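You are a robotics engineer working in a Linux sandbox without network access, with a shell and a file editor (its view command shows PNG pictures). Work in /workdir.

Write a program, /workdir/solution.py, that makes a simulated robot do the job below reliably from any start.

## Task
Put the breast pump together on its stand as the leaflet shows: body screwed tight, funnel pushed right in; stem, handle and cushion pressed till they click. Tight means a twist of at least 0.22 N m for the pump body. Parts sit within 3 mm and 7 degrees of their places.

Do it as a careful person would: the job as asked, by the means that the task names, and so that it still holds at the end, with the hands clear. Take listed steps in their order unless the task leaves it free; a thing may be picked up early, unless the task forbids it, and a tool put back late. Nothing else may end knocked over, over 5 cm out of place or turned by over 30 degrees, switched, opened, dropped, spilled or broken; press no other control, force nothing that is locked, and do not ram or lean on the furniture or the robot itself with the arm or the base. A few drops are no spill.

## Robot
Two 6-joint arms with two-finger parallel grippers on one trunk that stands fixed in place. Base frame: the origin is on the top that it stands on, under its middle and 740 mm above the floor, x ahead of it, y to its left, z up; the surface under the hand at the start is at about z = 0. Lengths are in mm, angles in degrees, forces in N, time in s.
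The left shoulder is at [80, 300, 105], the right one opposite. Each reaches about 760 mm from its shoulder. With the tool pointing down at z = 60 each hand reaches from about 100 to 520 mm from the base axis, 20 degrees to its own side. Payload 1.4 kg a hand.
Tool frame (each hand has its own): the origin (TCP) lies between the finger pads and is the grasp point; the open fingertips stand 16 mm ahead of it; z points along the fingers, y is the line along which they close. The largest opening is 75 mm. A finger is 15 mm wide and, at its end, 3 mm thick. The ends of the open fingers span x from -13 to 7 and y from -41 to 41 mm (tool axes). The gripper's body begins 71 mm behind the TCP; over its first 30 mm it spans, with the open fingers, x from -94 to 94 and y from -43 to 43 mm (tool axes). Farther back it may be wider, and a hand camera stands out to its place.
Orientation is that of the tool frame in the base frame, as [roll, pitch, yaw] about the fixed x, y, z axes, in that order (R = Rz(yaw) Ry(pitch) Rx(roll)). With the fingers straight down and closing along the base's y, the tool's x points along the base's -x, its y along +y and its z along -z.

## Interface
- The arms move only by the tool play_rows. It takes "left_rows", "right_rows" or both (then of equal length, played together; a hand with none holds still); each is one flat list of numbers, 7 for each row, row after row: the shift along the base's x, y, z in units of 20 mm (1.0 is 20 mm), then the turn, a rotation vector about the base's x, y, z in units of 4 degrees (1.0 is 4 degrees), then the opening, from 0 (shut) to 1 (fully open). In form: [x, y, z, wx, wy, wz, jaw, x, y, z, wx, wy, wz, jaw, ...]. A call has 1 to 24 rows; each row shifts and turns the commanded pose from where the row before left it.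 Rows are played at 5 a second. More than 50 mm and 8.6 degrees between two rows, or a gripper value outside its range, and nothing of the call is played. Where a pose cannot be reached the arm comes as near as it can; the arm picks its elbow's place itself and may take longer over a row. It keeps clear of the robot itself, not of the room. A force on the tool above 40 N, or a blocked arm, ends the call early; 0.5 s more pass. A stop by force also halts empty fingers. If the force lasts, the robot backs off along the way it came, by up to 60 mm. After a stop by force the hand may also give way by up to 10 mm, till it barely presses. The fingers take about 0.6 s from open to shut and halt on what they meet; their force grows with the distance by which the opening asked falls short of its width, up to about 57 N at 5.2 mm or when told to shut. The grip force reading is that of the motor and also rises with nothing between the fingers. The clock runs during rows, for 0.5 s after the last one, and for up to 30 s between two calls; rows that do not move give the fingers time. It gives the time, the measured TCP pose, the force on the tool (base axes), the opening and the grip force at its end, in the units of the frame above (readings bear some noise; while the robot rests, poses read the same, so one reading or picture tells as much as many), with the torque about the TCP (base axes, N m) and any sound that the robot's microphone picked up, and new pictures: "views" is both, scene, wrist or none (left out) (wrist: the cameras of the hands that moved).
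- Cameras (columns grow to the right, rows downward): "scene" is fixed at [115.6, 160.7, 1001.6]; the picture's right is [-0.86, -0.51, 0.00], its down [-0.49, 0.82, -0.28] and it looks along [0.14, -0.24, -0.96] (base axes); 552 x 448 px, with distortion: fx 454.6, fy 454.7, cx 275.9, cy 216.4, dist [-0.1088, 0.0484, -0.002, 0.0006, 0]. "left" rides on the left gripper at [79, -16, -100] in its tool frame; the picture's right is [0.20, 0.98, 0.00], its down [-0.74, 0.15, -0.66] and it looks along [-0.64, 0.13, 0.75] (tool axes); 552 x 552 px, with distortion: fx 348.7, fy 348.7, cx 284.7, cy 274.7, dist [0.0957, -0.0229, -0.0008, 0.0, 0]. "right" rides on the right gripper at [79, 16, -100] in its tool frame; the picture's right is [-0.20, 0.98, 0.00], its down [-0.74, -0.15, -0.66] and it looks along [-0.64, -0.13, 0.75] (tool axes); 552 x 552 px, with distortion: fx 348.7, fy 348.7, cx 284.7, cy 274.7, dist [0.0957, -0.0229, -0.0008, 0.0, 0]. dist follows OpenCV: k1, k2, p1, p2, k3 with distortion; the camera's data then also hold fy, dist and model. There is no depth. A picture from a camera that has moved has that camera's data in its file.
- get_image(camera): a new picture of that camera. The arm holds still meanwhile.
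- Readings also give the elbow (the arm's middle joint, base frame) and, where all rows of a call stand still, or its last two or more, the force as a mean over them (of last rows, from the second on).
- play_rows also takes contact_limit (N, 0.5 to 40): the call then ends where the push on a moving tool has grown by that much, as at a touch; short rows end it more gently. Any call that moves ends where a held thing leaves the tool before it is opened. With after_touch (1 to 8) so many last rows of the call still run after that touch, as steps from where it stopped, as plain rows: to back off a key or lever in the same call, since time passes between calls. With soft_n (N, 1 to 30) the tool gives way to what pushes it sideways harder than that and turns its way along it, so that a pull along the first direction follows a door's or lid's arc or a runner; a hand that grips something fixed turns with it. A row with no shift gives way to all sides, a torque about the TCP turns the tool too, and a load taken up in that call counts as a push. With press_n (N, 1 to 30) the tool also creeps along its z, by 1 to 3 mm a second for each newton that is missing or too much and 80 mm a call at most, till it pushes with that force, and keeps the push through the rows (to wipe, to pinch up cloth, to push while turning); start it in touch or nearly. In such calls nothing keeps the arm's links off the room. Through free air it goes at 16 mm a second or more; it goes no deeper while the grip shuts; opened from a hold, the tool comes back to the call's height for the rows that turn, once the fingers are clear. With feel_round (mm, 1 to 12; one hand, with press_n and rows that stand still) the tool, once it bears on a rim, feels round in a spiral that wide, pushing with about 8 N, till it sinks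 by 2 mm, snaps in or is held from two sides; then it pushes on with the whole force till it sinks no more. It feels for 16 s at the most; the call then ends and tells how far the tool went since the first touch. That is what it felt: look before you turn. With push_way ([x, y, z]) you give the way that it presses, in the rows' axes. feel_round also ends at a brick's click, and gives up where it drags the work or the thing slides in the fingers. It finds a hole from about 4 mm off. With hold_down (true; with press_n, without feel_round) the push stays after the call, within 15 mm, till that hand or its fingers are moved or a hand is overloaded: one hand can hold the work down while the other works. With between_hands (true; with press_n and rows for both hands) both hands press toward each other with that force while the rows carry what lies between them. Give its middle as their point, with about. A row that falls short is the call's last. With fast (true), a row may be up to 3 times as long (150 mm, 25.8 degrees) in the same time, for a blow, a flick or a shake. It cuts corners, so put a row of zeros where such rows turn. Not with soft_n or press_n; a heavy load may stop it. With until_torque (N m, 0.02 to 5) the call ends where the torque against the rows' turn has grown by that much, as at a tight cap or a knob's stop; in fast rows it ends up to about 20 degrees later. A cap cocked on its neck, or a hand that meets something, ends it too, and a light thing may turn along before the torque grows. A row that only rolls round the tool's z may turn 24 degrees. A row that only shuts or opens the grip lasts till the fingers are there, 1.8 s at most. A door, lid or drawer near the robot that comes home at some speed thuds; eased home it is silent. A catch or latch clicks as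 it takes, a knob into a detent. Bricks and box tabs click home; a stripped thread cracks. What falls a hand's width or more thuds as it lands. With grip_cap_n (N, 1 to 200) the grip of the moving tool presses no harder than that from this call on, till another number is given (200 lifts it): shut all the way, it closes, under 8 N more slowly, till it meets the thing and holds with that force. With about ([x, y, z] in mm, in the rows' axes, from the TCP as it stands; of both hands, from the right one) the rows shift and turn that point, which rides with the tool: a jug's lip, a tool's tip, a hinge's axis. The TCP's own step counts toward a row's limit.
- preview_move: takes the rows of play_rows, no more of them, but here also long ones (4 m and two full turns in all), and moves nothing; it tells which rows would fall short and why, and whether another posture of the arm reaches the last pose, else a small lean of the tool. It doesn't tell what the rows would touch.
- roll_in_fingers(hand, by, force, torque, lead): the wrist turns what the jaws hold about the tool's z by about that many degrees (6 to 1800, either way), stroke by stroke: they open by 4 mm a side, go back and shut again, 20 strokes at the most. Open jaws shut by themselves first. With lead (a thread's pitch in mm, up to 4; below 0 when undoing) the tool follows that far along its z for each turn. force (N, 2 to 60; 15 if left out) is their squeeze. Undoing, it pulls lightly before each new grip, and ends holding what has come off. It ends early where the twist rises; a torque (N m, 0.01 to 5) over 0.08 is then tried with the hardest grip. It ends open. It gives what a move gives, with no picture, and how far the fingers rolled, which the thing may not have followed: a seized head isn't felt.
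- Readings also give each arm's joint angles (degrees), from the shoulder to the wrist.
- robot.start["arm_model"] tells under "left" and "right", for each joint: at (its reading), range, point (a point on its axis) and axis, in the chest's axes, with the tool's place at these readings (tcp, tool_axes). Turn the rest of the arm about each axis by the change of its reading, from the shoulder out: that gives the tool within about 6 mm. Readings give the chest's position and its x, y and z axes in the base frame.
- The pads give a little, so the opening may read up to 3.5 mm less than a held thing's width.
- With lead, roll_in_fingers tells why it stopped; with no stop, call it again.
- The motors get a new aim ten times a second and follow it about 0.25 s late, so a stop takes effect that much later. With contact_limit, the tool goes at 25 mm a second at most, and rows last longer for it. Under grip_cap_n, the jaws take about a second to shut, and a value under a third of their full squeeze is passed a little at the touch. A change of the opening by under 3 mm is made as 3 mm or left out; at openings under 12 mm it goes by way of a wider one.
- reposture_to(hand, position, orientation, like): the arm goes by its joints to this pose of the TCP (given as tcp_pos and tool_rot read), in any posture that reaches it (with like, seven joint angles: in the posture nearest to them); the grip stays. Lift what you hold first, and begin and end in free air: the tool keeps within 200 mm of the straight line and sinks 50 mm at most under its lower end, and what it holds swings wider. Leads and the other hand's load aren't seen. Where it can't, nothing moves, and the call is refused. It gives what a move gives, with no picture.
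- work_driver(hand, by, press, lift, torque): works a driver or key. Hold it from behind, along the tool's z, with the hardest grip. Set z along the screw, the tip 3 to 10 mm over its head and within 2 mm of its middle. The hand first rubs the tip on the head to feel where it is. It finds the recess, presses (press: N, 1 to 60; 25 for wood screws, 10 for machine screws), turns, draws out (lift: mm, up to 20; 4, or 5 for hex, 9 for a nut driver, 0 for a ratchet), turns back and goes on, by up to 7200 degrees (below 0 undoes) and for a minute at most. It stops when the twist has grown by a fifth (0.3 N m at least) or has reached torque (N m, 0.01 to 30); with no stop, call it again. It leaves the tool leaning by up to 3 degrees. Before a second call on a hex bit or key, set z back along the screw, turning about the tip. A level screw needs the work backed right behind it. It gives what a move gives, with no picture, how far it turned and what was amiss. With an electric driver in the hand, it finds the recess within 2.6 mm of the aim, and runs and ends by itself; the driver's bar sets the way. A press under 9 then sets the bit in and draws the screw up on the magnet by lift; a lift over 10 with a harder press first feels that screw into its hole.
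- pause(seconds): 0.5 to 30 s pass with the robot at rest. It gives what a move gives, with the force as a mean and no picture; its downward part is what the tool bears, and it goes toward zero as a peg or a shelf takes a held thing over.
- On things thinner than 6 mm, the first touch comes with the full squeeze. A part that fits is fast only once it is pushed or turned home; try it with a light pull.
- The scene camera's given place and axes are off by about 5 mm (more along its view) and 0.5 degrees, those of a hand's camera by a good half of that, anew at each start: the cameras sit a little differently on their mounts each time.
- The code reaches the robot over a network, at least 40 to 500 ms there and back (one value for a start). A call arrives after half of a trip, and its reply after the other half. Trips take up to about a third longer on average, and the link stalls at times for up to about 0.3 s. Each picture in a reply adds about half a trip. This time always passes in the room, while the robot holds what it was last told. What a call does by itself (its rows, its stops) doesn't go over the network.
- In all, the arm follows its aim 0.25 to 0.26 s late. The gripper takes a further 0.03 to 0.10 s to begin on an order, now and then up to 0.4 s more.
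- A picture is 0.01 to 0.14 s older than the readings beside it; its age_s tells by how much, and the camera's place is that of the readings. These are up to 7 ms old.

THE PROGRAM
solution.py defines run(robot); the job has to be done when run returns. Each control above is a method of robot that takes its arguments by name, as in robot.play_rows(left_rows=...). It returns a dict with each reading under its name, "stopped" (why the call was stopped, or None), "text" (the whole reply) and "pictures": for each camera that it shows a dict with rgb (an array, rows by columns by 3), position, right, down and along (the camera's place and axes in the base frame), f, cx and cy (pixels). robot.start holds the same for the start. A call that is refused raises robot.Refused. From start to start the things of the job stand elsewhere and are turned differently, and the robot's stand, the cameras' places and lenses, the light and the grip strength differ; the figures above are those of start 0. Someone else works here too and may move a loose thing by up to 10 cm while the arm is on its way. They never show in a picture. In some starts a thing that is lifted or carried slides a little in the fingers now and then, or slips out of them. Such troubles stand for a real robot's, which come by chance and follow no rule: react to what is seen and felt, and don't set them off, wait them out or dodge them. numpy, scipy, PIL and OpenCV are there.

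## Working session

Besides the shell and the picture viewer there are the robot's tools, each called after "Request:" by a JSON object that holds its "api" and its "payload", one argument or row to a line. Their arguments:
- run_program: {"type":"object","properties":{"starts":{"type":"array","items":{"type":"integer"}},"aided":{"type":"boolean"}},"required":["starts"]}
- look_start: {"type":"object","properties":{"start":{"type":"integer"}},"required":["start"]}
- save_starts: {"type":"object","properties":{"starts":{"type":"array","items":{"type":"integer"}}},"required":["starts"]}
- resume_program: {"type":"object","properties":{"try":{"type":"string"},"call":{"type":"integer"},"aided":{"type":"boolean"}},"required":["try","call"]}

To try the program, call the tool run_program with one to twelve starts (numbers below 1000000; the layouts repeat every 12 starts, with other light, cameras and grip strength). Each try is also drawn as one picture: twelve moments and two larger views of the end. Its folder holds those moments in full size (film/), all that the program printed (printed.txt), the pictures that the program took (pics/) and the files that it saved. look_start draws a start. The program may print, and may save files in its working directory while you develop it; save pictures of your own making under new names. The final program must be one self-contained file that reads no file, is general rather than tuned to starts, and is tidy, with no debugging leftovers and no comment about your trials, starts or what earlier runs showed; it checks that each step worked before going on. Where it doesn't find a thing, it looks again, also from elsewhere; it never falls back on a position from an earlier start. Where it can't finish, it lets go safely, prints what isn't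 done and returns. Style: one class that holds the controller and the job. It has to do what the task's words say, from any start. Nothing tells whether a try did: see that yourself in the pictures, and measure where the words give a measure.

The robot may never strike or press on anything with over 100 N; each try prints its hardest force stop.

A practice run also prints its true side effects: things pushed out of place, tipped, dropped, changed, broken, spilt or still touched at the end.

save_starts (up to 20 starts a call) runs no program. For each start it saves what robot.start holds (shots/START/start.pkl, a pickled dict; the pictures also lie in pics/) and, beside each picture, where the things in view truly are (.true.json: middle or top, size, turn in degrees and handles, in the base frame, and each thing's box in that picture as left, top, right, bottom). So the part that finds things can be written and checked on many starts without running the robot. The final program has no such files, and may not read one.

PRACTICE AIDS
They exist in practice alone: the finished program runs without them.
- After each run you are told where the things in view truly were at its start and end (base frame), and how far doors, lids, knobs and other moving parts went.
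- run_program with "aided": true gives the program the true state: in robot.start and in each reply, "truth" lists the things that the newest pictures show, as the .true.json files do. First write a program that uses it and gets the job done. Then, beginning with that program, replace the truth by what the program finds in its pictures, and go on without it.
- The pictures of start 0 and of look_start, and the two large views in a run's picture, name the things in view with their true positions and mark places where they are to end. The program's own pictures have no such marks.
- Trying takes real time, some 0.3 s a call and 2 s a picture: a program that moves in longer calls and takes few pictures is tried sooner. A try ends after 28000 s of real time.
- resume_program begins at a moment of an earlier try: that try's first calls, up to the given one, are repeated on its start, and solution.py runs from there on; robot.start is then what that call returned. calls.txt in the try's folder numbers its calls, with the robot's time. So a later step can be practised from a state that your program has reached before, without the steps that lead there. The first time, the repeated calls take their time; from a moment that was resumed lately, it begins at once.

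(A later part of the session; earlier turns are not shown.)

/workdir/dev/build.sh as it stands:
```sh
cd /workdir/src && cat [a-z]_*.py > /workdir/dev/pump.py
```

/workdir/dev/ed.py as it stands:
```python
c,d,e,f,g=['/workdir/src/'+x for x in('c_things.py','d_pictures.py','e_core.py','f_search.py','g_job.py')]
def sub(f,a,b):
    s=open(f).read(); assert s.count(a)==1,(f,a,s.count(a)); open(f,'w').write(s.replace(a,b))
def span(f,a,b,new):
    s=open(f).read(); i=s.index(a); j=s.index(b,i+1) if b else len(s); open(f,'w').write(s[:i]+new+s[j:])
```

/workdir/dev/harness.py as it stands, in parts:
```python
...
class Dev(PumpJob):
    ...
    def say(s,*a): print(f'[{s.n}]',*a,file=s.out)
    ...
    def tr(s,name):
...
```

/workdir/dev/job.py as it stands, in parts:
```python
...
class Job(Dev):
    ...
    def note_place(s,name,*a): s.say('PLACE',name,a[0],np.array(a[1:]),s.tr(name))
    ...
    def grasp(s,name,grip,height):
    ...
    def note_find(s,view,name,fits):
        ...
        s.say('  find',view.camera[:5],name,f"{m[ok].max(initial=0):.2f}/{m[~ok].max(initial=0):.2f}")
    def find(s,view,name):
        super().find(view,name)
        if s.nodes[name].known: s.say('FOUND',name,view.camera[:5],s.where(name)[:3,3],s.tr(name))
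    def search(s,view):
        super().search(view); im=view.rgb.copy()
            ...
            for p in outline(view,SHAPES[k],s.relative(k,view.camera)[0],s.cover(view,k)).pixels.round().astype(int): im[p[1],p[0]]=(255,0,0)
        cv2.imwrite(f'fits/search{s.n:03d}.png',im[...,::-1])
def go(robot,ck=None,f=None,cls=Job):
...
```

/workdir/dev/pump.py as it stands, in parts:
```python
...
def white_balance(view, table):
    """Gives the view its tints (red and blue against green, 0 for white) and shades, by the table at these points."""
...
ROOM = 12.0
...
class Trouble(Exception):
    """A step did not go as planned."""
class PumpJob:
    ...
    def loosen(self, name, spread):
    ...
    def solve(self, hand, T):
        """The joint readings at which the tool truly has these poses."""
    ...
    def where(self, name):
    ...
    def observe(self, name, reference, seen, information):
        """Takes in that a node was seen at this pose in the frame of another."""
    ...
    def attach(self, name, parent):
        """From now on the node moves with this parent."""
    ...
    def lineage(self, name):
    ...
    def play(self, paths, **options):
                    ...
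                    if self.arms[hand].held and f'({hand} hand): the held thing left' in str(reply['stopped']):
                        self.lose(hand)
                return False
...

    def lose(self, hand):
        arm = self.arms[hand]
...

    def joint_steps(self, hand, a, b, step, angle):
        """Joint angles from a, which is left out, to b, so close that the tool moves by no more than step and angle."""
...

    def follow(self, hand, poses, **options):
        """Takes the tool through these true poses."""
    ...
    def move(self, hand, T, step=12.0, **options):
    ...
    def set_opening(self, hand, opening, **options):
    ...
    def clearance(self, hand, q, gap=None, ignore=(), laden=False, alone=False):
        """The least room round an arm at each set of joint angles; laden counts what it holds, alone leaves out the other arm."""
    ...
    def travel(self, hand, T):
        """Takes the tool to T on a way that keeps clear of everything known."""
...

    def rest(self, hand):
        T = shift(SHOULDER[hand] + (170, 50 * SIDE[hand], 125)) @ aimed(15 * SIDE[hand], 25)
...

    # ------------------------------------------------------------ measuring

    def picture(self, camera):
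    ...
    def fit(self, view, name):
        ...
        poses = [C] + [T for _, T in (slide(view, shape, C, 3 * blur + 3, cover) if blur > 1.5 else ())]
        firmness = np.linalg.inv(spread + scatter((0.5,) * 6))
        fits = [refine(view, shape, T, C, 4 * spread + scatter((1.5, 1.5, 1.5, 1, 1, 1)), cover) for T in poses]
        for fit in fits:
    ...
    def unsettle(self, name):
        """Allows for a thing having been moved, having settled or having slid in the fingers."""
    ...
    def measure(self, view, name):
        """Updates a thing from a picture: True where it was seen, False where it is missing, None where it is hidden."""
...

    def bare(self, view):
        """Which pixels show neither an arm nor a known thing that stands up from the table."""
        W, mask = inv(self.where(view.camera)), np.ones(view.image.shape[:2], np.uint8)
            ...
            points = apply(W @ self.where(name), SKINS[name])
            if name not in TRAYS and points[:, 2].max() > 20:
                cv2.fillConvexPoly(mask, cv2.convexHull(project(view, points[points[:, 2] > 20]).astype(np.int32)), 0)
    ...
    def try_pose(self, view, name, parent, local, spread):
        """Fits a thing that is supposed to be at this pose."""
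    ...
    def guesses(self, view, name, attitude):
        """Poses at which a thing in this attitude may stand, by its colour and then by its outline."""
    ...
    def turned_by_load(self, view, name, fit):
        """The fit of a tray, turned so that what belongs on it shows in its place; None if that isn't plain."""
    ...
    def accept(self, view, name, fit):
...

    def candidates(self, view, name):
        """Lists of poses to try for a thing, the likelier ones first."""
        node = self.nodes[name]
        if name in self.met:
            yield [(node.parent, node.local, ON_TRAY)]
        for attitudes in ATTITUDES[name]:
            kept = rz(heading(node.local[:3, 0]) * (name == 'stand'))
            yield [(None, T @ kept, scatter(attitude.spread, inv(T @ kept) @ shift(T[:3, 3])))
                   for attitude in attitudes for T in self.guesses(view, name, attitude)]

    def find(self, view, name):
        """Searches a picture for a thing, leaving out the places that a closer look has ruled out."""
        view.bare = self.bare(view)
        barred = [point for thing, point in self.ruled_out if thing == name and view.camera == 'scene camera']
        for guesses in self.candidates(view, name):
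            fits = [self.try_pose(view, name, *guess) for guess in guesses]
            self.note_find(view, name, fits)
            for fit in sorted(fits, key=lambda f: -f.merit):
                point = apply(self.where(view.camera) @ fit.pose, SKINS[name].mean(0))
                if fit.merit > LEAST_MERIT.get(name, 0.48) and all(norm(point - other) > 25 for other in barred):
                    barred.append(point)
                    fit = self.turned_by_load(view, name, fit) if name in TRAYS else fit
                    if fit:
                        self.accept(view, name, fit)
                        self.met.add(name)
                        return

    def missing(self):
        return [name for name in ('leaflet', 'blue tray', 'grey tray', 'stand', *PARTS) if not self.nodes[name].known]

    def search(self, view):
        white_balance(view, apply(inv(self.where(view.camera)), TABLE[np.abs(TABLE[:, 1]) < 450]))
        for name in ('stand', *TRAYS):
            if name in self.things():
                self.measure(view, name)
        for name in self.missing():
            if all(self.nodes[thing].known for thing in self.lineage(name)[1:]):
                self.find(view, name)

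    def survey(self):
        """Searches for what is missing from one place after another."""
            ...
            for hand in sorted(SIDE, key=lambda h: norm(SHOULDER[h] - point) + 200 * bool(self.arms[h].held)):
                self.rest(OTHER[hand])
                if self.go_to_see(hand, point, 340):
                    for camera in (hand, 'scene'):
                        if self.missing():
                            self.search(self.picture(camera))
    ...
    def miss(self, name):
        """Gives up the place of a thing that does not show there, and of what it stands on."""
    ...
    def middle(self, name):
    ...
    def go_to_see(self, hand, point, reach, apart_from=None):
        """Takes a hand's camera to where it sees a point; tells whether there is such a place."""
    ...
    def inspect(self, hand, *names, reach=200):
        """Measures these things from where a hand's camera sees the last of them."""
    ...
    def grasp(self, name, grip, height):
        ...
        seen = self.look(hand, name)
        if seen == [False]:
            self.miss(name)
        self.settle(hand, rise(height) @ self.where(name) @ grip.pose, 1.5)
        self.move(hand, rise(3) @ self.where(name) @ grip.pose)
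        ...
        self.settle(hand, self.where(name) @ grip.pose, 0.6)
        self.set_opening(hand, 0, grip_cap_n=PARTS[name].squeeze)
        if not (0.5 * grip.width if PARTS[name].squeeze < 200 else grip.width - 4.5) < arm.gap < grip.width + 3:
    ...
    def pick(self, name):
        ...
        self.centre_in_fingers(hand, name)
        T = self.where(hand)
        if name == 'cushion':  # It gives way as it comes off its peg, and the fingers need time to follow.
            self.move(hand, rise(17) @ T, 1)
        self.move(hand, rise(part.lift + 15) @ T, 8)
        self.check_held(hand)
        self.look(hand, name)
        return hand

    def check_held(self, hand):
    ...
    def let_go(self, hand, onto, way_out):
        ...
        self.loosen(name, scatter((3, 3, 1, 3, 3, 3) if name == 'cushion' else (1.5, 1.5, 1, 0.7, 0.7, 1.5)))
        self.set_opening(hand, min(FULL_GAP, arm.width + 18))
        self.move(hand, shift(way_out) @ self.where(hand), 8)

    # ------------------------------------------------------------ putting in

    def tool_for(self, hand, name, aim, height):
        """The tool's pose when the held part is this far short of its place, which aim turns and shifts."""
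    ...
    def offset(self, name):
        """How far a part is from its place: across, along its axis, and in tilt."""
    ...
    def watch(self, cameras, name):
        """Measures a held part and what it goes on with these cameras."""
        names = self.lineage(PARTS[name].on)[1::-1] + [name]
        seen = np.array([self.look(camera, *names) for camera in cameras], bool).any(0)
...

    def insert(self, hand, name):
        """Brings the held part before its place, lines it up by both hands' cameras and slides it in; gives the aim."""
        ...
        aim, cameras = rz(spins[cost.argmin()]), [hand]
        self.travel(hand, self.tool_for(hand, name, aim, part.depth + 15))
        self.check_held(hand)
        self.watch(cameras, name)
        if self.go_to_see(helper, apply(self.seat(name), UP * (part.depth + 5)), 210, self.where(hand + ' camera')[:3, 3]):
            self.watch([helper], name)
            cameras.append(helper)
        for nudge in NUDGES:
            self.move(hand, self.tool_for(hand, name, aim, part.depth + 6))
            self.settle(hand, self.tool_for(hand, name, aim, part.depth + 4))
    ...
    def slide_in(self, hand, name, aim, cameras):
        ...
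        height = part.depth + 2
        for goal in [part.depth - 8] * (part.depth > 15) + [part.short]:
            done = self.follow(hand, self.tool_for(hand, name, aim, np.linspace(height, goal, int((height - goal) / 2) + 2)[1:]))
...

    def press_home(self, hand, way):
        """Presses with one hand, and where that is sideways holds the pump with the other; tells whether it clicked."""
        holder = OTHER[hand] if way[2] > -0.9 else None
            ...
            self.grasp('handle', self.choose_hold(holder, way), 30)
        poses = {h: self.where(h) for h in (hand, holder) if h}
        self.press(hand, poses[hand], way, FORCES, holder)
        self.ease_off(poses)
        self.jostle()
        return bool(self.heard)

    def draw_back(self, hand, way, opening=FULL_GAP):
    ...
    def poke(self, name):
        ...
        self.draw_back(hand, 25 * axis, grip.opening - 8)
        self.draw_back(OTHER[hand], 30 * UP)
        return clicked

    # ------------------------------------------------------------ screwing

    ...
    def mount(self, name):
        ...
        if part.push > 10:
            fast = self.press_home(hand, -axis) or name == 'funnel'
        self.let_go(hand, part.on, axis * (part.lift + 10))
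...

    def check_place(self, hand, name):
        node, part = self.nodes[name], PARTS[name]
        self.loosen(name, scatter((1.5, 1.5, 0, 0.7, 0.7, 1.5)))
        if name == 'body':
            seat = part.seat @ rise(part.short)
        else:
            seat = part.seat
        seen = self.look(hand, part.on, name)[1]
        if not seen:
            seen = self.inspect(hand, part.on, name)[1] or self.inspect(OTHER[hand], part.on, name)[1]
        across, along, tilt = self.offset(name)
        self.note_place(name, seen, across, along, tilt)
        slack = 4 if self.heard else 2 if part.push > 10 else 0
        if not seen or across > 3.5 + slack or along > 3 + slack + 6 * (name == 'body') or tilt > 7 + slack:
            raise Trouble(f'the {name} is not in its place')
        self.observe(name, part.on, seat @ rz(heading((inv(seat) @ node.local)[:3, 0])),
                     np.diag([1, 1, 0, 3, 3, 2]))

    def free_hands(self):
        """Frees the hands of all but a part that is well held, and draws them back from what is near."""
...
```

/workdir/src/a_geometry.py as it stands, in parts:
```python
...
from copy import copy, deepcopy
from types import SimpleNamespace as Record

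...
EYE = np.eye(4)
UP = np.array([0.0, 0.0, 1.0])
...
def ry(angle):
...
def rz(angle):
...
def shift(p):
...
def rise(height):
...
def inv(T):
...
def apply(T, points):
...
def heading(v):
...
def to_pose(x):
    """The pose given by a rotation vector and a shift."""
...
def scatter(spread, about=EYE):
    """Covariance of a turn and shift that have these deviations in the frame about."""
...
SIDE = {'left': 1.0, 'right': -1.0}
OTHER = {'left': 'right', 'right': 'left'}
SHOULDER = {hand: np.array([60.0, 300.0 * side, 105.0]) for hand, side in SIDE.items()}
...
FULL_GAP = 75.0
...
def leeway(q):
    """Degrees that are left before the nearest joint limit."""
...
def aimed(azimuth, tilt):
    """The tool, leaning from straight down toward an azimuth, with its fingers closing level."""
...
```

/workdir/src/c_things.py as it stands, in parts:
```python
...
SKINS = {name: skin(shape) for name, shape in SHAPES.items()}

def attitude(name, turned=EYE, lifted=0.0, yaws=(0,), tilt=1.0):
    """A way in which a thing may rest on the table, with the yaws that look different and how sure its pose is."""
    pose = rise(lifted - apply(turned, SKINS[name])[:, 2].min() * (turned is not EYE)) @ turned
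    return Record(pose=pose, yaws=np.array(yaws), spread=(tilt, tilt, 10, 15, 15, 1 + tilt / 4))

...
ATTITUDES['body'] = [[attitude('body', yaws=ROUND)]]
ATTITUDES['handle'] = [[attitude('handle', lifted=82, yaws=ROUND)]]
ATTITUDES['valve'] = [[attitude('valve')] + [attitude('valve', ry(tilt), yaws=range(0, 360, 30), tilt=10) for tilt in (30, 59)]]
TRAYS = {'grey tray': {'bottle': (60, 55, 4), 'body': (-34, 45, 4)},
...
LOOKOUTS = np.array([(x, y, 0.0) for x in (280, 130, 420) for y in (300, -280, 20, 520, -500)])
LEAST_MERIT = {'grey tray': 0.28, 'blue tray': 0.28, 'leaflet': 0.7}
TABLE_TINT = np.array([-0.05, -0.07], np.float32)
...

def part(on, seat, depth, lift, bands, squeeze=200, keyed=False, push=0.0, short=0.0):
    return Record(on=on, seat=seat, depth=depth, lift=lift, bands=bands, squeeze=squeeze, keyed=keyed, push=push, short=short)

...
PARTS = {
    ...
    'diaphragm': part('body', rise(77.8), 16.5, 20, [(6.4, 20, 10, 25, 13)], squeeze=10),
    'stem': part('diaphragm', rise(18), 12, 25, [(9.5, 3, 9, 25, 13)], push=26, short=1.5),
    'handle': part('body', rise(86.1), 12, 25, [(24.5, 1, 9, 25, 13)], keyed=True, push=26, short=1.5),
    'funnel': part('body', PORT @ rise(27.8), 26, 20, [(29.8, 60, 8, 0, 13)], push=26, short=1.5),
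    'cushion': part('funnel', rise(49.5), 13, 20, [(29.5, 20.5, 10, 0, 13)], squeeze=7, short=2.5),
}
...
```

```bash
cd /workdir; cp -r src /tmp/src_039; python3 - <<'E'
import sys; sys.path.insert(0,'dev')
from ed import *
# attitudes
sub(c,"    pose = rise(lifted - apply(turned, SKINS[name])[:, 2].min() * (turned is not EYE)) @ turned\n","    pose = rise(max(0, lifted - apply(turned, SKINS[name])[:, 2].min())) @ turned\n")
sub(c,"attitude('handle', lifted=82, yaws=ROUND)","attitude('handle', yaws=ROUND)")
sub(c,"def attitude(name, turned=EYE, lifted=0.0, yaws=(0,), tilt=1.0):","def attitude(name, turned=EYE, yaws=(0,), tilt=1.0):")
sub(c,"lifted - apply(turned","-apply(turned")
sub(c,"for tilt in (30, 59)]]","for tilt in (30, 62)]]\nATTITUDES['cushion'].append([attitude('cushion', ry(tilt), yaws=ROUND, tilt=10) for tilt in (20, 47)])")
sub(c,"'leaflet': 0.7}","'leaflet': 0.7, 'valve': 0.53}")
sub(c,"def part(on, seat, depth, lift, bands, squeeze=200, keyed=False, push=0.0, short=0.0):\n    return Record(on=on, seat=seat, depth=depth, lift=lift, bands=bands, squeeze=squeeze, keyed=keyed, push=push, short=short)",
      "def part(on, seat, depth, lift, bands, squeeze=200, shut=0.0, keyed=False, push=0.0, short=0.0):\n    return Record(**locals())")
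sub(c,"push=26, short=1.5),\n    'cushion'","push=26, short=18),\n    'cushion'")
sub(c,"squeeze=7, short=2.5)","squeeze=15, shut=55.0, short=1)")
# fit seeds
sub(e,"        firmness = np.linalg.inv(spread + scatter((0.5,) * 6))\n","""        for variance, axis in zip(*map(np.transpose, np.linalg.eigh(spread[:2, :2]))):
            if variance > 7 ** 2:
                poses += [C @ to_pose(k * spread[:, :2] @ axis / np.sqrt(variance)) for k in (-2.6, -1.3, 1.3, 2.6)]
        firmness = np.linalg.inv(spread + scatter((0.5,) * 6))
""")
span(e,"    def rest(self, hand):","    # ------------------------------------------------------------ measuring",'''    def rest(self, hand, clear_of=None):
        """Folds an arm up, turned aside where the other hand has to work near it."""
        poses = shift(SHOULDER[hand]) @ rz(SIDE[hand] * np.array([15, 50, 85])) @ shift((177, 0, 125)) @ aimed(0, 25)
        T = poses[0 if clear_of is None else norm((poses[:, :3, 3] - clear_of)[:, :2], axis=1).clip(max=230).argmax()]
        if np.abs(self.arms[hand].q - self.solve(hand, T)).max() > 5:
            self.travel(hand, T)

''')
span(e,"    def lose(self, hand):","    def joint_steps",'''    def lose(self, name):
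        """Gives up the place of a part that has got away."""
        for arm in self.arms.values():
            arm.held = None if arm.held == name else arm.held
        self.attach(name, None)
        self.nodes[name].known = False
        self.met.add(name)
        raise Trouble(f'the {name} has got away')

''')
sub(e,"self.lose(hand)","self.lose(self.arms[hand].held)")
sub(g,"            self.lose(hand)","            self.lose(self.arms[hand].held)")
# search
sub(f,"    def bare(self, view):\n        \"\"\"Which pixels show neither an arm nor a known thing that stands up from the table.\"\"\"","    def bare(self, view, sought):\n        \"\"\"Which pixels show neither an arm nor another known thing that stands up from the table.\"\"\"")
sub(f,"if name not in TRAYS and points","if name not in (sought, *TRAYS) and points")
span(f,"    def candidates(","    def missing(",'''    def candidates(self, view, name):
        """Lists of fits for a thing, the likelier ones first."""
        node = self.nodes[name]
        fits = [self.try_pose(view, name, node.parent, node.local, ON_TRAY)] if name in self.met else []
        yield [fit for fit in fits if fit.merit > 0.62]
        for attitudes in ATTITUDES[name]:
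            for attitude in attitudes:
                for T in self.guesses(view, name, attitude):
                    T = T @ rz(heading(node.local[:3, 0]) * (name == 'stand'))
                    fits.append(self.try_pose(view, name, None, T, scatter(attitude.spread, inv(T) @ shift(T[:3, 3]))))
                    fits[-1].merit *= attitude.odds
            yield fits
            fits = []

    def find(self, view, name):
        """The fit of a thing anywhere in a picture, but for the places that a closer look has ruled out; None if there is none."""
        white_balance(view, apply(inv(self.where(view.camera)), TABLE[np.abs(TABLE[:, 1]) < 450]))
        view.bare = self.bare(view, name)
        barred = [point for thing, point in self.ruled_out if thing == name and view.camera == 'scene camera']
        for fits in self.candidates(view, name):
            self.note_find(view, name, fits)
            for fit in sorted(fits, key=lambda f: -f.merit):
                point = apply(self.where(view.camera) @ fit.pose, SKINS[name].mean(0))
                if fit.merit > LEAST_MERIT.get(name, 0.48) and all(norm(point - other) > 25 for other in barred):
                    barred.append(point)
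                    fit = self.turned_by_load(view, name, fit) if name in TRAYS else fit
                    if fit:
                        return fit
        return None

    def examine(self, hand, name):
        """Takes a close look at a loose part; one that was found from afar may turn out to rest in another attitude."""
        if self.go_to_see(hand, self.middle(name), 200):
            view = self.picture(hand)
            fit = self.find(view, name) if name in self.met else None
            if fit and norm(apply(self.where(view.camera) @ fit.pose, SKINS[name].mean(0)) - self.middle(name)) < 30:
                self.accept(view, name, fit)
            elif self.measure(view, name) is False:
                self.miss(name)

''')
sub(f,"        white_balance(view, apply(inv(self.where(view.camera)), TABLE[np.abs(TABLE[:, 1]) < 450]))\n        for name in ('stand'","        for name in ('stand'")
sub(f,"""            if all(self.nodes[thing].known for thing in self.lineage(name)[1:]):
                self.find(view, name)
""","""            fit = self.find(view, name) if all(self.nodes[thing].known for thing in self.lineage(name)[1:]) else None
            if fit:
                self.accept(view, name, fit)
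                self.met.add(name)
""")
sub(c,"return Record(pose=pose, yaws=np.array(yaws), spread","return Record(pose=pose, yaws=np.array(yaws), odds=1 if turned is EYE else 0.92, spread")
sub(f,"self.rest(OTHER[hand])","self.rest(OTHER[hand], point)")
sub(g,"""        self.rest(OTHER[hand])
        if self.inspect(hand, name) == [False]:
            self.miss(name)
""","""        self.rest(OTHER[hand], self.middle(name))
        self.examine(hand, name)
""")
sub(g,"        self.rest(OTHER[hand])\n        self.grasp(name, grip, part.lift + 15)","        self.rest(OTHER[hand], self.middle(name))\n        self.grasp(name, grip, part.lift + 15)")
sub(g,"""        T = self.where(hand)
        if name == 'cushion':  # It gives way as it comes off its peg, and the fingers need time to follow.
            self.move(hand, rise(17) @ T, 1)
        self.move(hand, rise(part.lift + 15) @ T, 8)
        self.check_held(hand)
        self.look(hand, name)
""","""        self.move(hand, rise(part.lift + 15) @ self.where(hand), 3 if part.shut else 8)
        self.check_held(hand)
        if self.look(hand, name) == [False] and part.shut:
            self.lose(name)
""")
sub(g,"""        if seen == [False]:
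            self.miss(name)
""","""        if seen == [False] and not (name in self.seated and any(self.look(hand, *self.lineage(name)[1:3]))):
            self.miss(name)
""")
sub(g,"self.set_opening(hand, 0, grip_cap_n=PARTS[name].squeeze)","self.set_opening(hand, PARTS[name].shut, grip_cap_n=PARTS[name].squeeze)")
sub(g,"""        self.set_opening(hand, min(FULL_GAP, arm.width + 18))
        self.move(hand, shift(way_out) @ self.where(hand), 8)
""","""        self.set_opening(hand, min(FULL_GAP, arm.width + 18))
        self.move(hand, shift(way_out) @ self.where(hand), 8)
        if 'thud' in self.heard:
            self.lose(name)
""")
sub(g,"names = self.lineage(PARTS[name].on)[1::-1] + [name]","names = dict.fromkeys(self.lineage(PARTS[name].on)[1::-1] + self.seated[-1:] + [name])")
sub(g,"""        self.travel(hand, self.tool_for(hand, name, aim, part.depth + 15))
        self.check_held(hand)
        self.watch(cameras, name)
        if self.go_to_see(helper, apply(self.seat(name), UP * (part.depth + 5)), 210, self.where(hand + ' camera')[:3, 3]):
""","""        self.travel(hand, self.tool_for(hand, name, aim, part.depth + 15))
        self.check_held(hand)
        if not self.watch(cameras, name)[0]:
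            self.peek(hand, name)
            self.travel(hand, self.tool_for(hand, name, aim, part.depth + 15))
        point = (2 * apply(self.seat(name), UP * (part.depth + 5)) + self.middle(part.on)) / 3
        if self.go_to_see(helper, point, 215, self.where(hand + ' camera')[:3, 3]):
""")
sub(g,"    def insert(self, hand, name):",'''    def peek(self, hand, name):
        """Looks from one side past the held part, which hides its place."""
        poses = rise(20) @ self.where(hand) @ shift([(0, -70, 0), (0, 70, 0)])
        poses = poses[leeway(self.solve(hand, poses)) > 2]
        room = self.clearance(hand, self.solve(hand, poses), laden=True) if len(poses) else [0]
        if max(room) > ROOM:
            self.travel(hand, poses[np.argmax(room)])
            self.watch([hand], name)

    def insert(self, hand, name):''')
sub(g,"for goal in [part.depth - 8] * (part.depth > 15) + [part.short]:","for goal in [part.depth - 8] * (part.depth - part.short > 15) + [part.short]:")
sub(g,'''    def press_home(self, hand, way):
        """Presses with one hand, and where that is sideways holds the pump with the other; tells whether it clicked."""''','''    def press_home(self, hand, way, ahead=0.0):
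        """Goes ahead and presses, and where that is sideways holds the pump with the other hand; tells whether it clicked."""''')
sub(g,"        poses = {h: self.where(h) for h in (hand, holder) if h}\n","        if ahead > 1:\n            self.move(hand, shift(ahead * way) @ self.where(hand), 2)\n        poses = {h: self.where(h) for h in (hand, holder) if h}\n")
sub(g,"        return bool(self.heard)","        return 'snap' in self.heard")
sub(g,"fast = self.press_home(hand, -axis) or name == 'funnel'","fast = self.press_home(hand, -axis, part.short - 1.5) or name == 'funnel'")
sub(g,"slack = 4 if self.heard else","slack = 4 if 'snap' in self.heard else")
sub(g,"""        self.draw_back(OTHER[hand], 30 * UP)
        return clicked""","""        self.draw_back(OTHER[hand], 30 * UP)
        if 'thud' in self.heard:
            self.lose(name)
        return clicked""")
span(g,"    def check_place(","    def free_hands(",'''    def check_place(self, hand, name):
        """Makes sure that a part sits in its place, looking from elsewhere where it does not seem to."""
        node, part = self.nodes[name], PARTS[name]
        resting = part.short if name == 'body' else 0
        slack = 4 if 'snap' in self.heard else 2 if part.push else 0
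        self.loosen(name, scatter((1.5, 1.5, 0, 0.7, 0.7, 1.5)))
        for look in (partial(self.look, hand), partial(self.inspect, hand), partial(self.inspect, OTHER[hand])):
            seen = look(part.on, name)[1]
            across, along, tilt = self.offset(name)
            self.note_place(name, seen, across, along, tilt)
            if seen and across < 3.5 + slack and along < 3 + slack + resting and tilt < 7 + slack:
                seat = part.seat @ rise(resting)
                return self.observe(name, part.on, seat @ rz(heading((inv(seat) @ node.local)[:3, 0])), np.diag([1, 1, 0, 3, 3, 2]))
            self.unsettle(name)
        if not seen and look(name) == [False]:
            self.lose(name)
        raise Trouble(f'the {name} is not in its place')

''')
sub('src/a_geometry.py',"from types import","from functools import partial\nfrom types import")
J='/workdir/dev/job.py'
span(J,"    def find(s,view,name):","    def search(",'''    def accept(s,view,name,fit):
        super().accept(view,name,fit)
        if fit.merit>0 and not getattr(s,'plan',0): s.say('FOUND',name,view.camera[:5],f'{fit.merit:.2f}',s.where(name)[:3,3],s.tr(name))
    def imagined(s):
        p=super().imagined(); p.plan=1; return p
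''')
E
sed -i 's/search{s.n:03d}/{s.n:03d}_search/' dev/job.py; sh dev/build.sh; grep CHECKPOINT runs/039_start47/log.txt runs/039_start52/log.txt | grep -E "handle|funnel"; (python3 dev/s1.py 0 1 3 4 5 8 10 11 > /tmp/a.txt 2>&1 & python3 dev/s1.py 28 29 32 34 35 39 42 43 > /tmp/b.txt 2>&1; wait); cat /tmp/a.txt /tmp/b.txt | sed -E 's/leaf [0-9/]+//'
```

```text
runs/039_start47/log.txt:[397] CHECKPOINT handle in place cpu 48
runs/039_start47/log.txt:[449] CHECKPOINT funnel in place cpu 54
runs/039_start52/log.txt:[481] CHECKPOINT handle in place cpu 105
runs/039_start52/log.txt:[555] CHECKPOINT funnel in place cpu 115
0  leaf 90/67 blue 0/0 blue 54/13 [126,0] grey 0/0 grey 40/29 [50,0] stan 0/0 stan 74/0 valv 0/0 valv 69/18 diap 0/0 diap 80/0 6s
1  leaf 94/74 blue 0/0 blue 52/20 [127,0] grey 0/0 grey 67/31 [72,0] stan 0/0 stan 70/0 valv 0/0 valv 67/0 diap 0/0 diap 78/0 5s
3  leaf 90/58 blue 0/0 blue 49/40 [70,0] grey 0/0 grey 70/24 [62,0] stan 0/0 stan 71/0 valv 0/0 valv 67/26 diap 0/0 diap 76/23 5s
4  leaf 88/71 blue 0/0 blue 46/32 [151,0] grey 0/0 grey 55/40 [50,0] stan 0/0 stan 68/0 valv 0/0 valv 69/0 diap 0/0 diap 68/0 5s
5  leaf 87/71 blue 0/0 blue 38/30 [61,0] grey 0/0 grey 51/24 [67,0] stan 0/0 stan 68/0 valv 0/0 valv 65/25 diap 0/0 diap 82/0 5s
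8  leaf 90/70 blue 0/0 blue 67/20 [139,0] grey 0/0 grey 44/37 [28,0] stan 0/0 stan 66/0 valv 0/0 valv 70/29 diap 0/0 diap 68/20 5s
10  leaf 89/77 blue 0/0 blue 49/9 [47,0] grey 0/0 grey 57/15 [67,6] stan 0/0 stan 73/0 valv 0/0 valv 50/30 diap 0/0 diap 68/0 NO-valv 5s
11  leaf 89/68 blue 0/0 blue 49/5 [81,1] grey 0/0 grey 64/56 [49,0] stan 0/0 stan 68/0 valv 0/0 valv 74/23 diap 0/0 diap 76/0 5s
28  leaf 87/66 blue 0/0 blue 45/27 [108,0] grey 0/0 grey 60/26 [35,0] stan 0/0 stan 64/0 valv 0/0 valv 52/37 diap 0/0 diap 66/14 NO-valv 6s
29  leaf 0/49 blue 0/0 blue 44/48 [0,0] [119,0] grey 0/0 grey 68/38 [59,7] stan 0/0 stan 0/30 valv 0/0 valv 66/47 diaphr unlisted 0.00 diaphr unlisted 0.00 NO-leaf NO-stan NO-diap 6s
32  leaf 86/68 blue 0/0 blue 43/33 [81,0] grey 0/0 grey 53/29 [63,0] stan 0/0 stan 66/0 valv 0/0 valv 68/0 diap 0/0 diap 83/0 4s
34  leaf 85/63 blue 0/0 blue 66/46 [151,0] grey 0/0 grey 45/43 [25,0] stan 0/0 stan 75/0 valv 0/0 valv 65/22 diap 0/0 diap 78/0 6s
35  leaf 90/57 blue 0/0 blue 35/45 [0,0] [60,0] grey 0/0 grey 49/8 [20,19] stan 0/0 stan 69/0 valv 0/0 valv 65/29 diap 0/0 diap 74/0 NO-grey 6s
39  leaf 87/64 blue 0/0 blue 39/28 [99,0] grey 0/0 grey 67/32 [69,0] stan 0/0 stan 69/0 valv 0/0 valv 62/27 diap 0/0 diap 72/12 5s
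42  leaf 90/63 blue 0/0 blue 52/38 [13,0] [0,0] [0,0] [0,0] [0,0] grey 0/0 grey 66/44 [38,0] stan 0/0 stan 66/38 valv 0/0 valv 0/36 diap 0/0 diap 67/0 NO-blue NO-valv 6s
43  leaf 76/49 blue 0/0 blue 57/0 [149,0] grey 0/0 grey 56/60 [0,0] [32,0] stan 0/0 stan 68/0 valv 0/0 valv 63/28 diap 0/0 diap 73/0 5s
```

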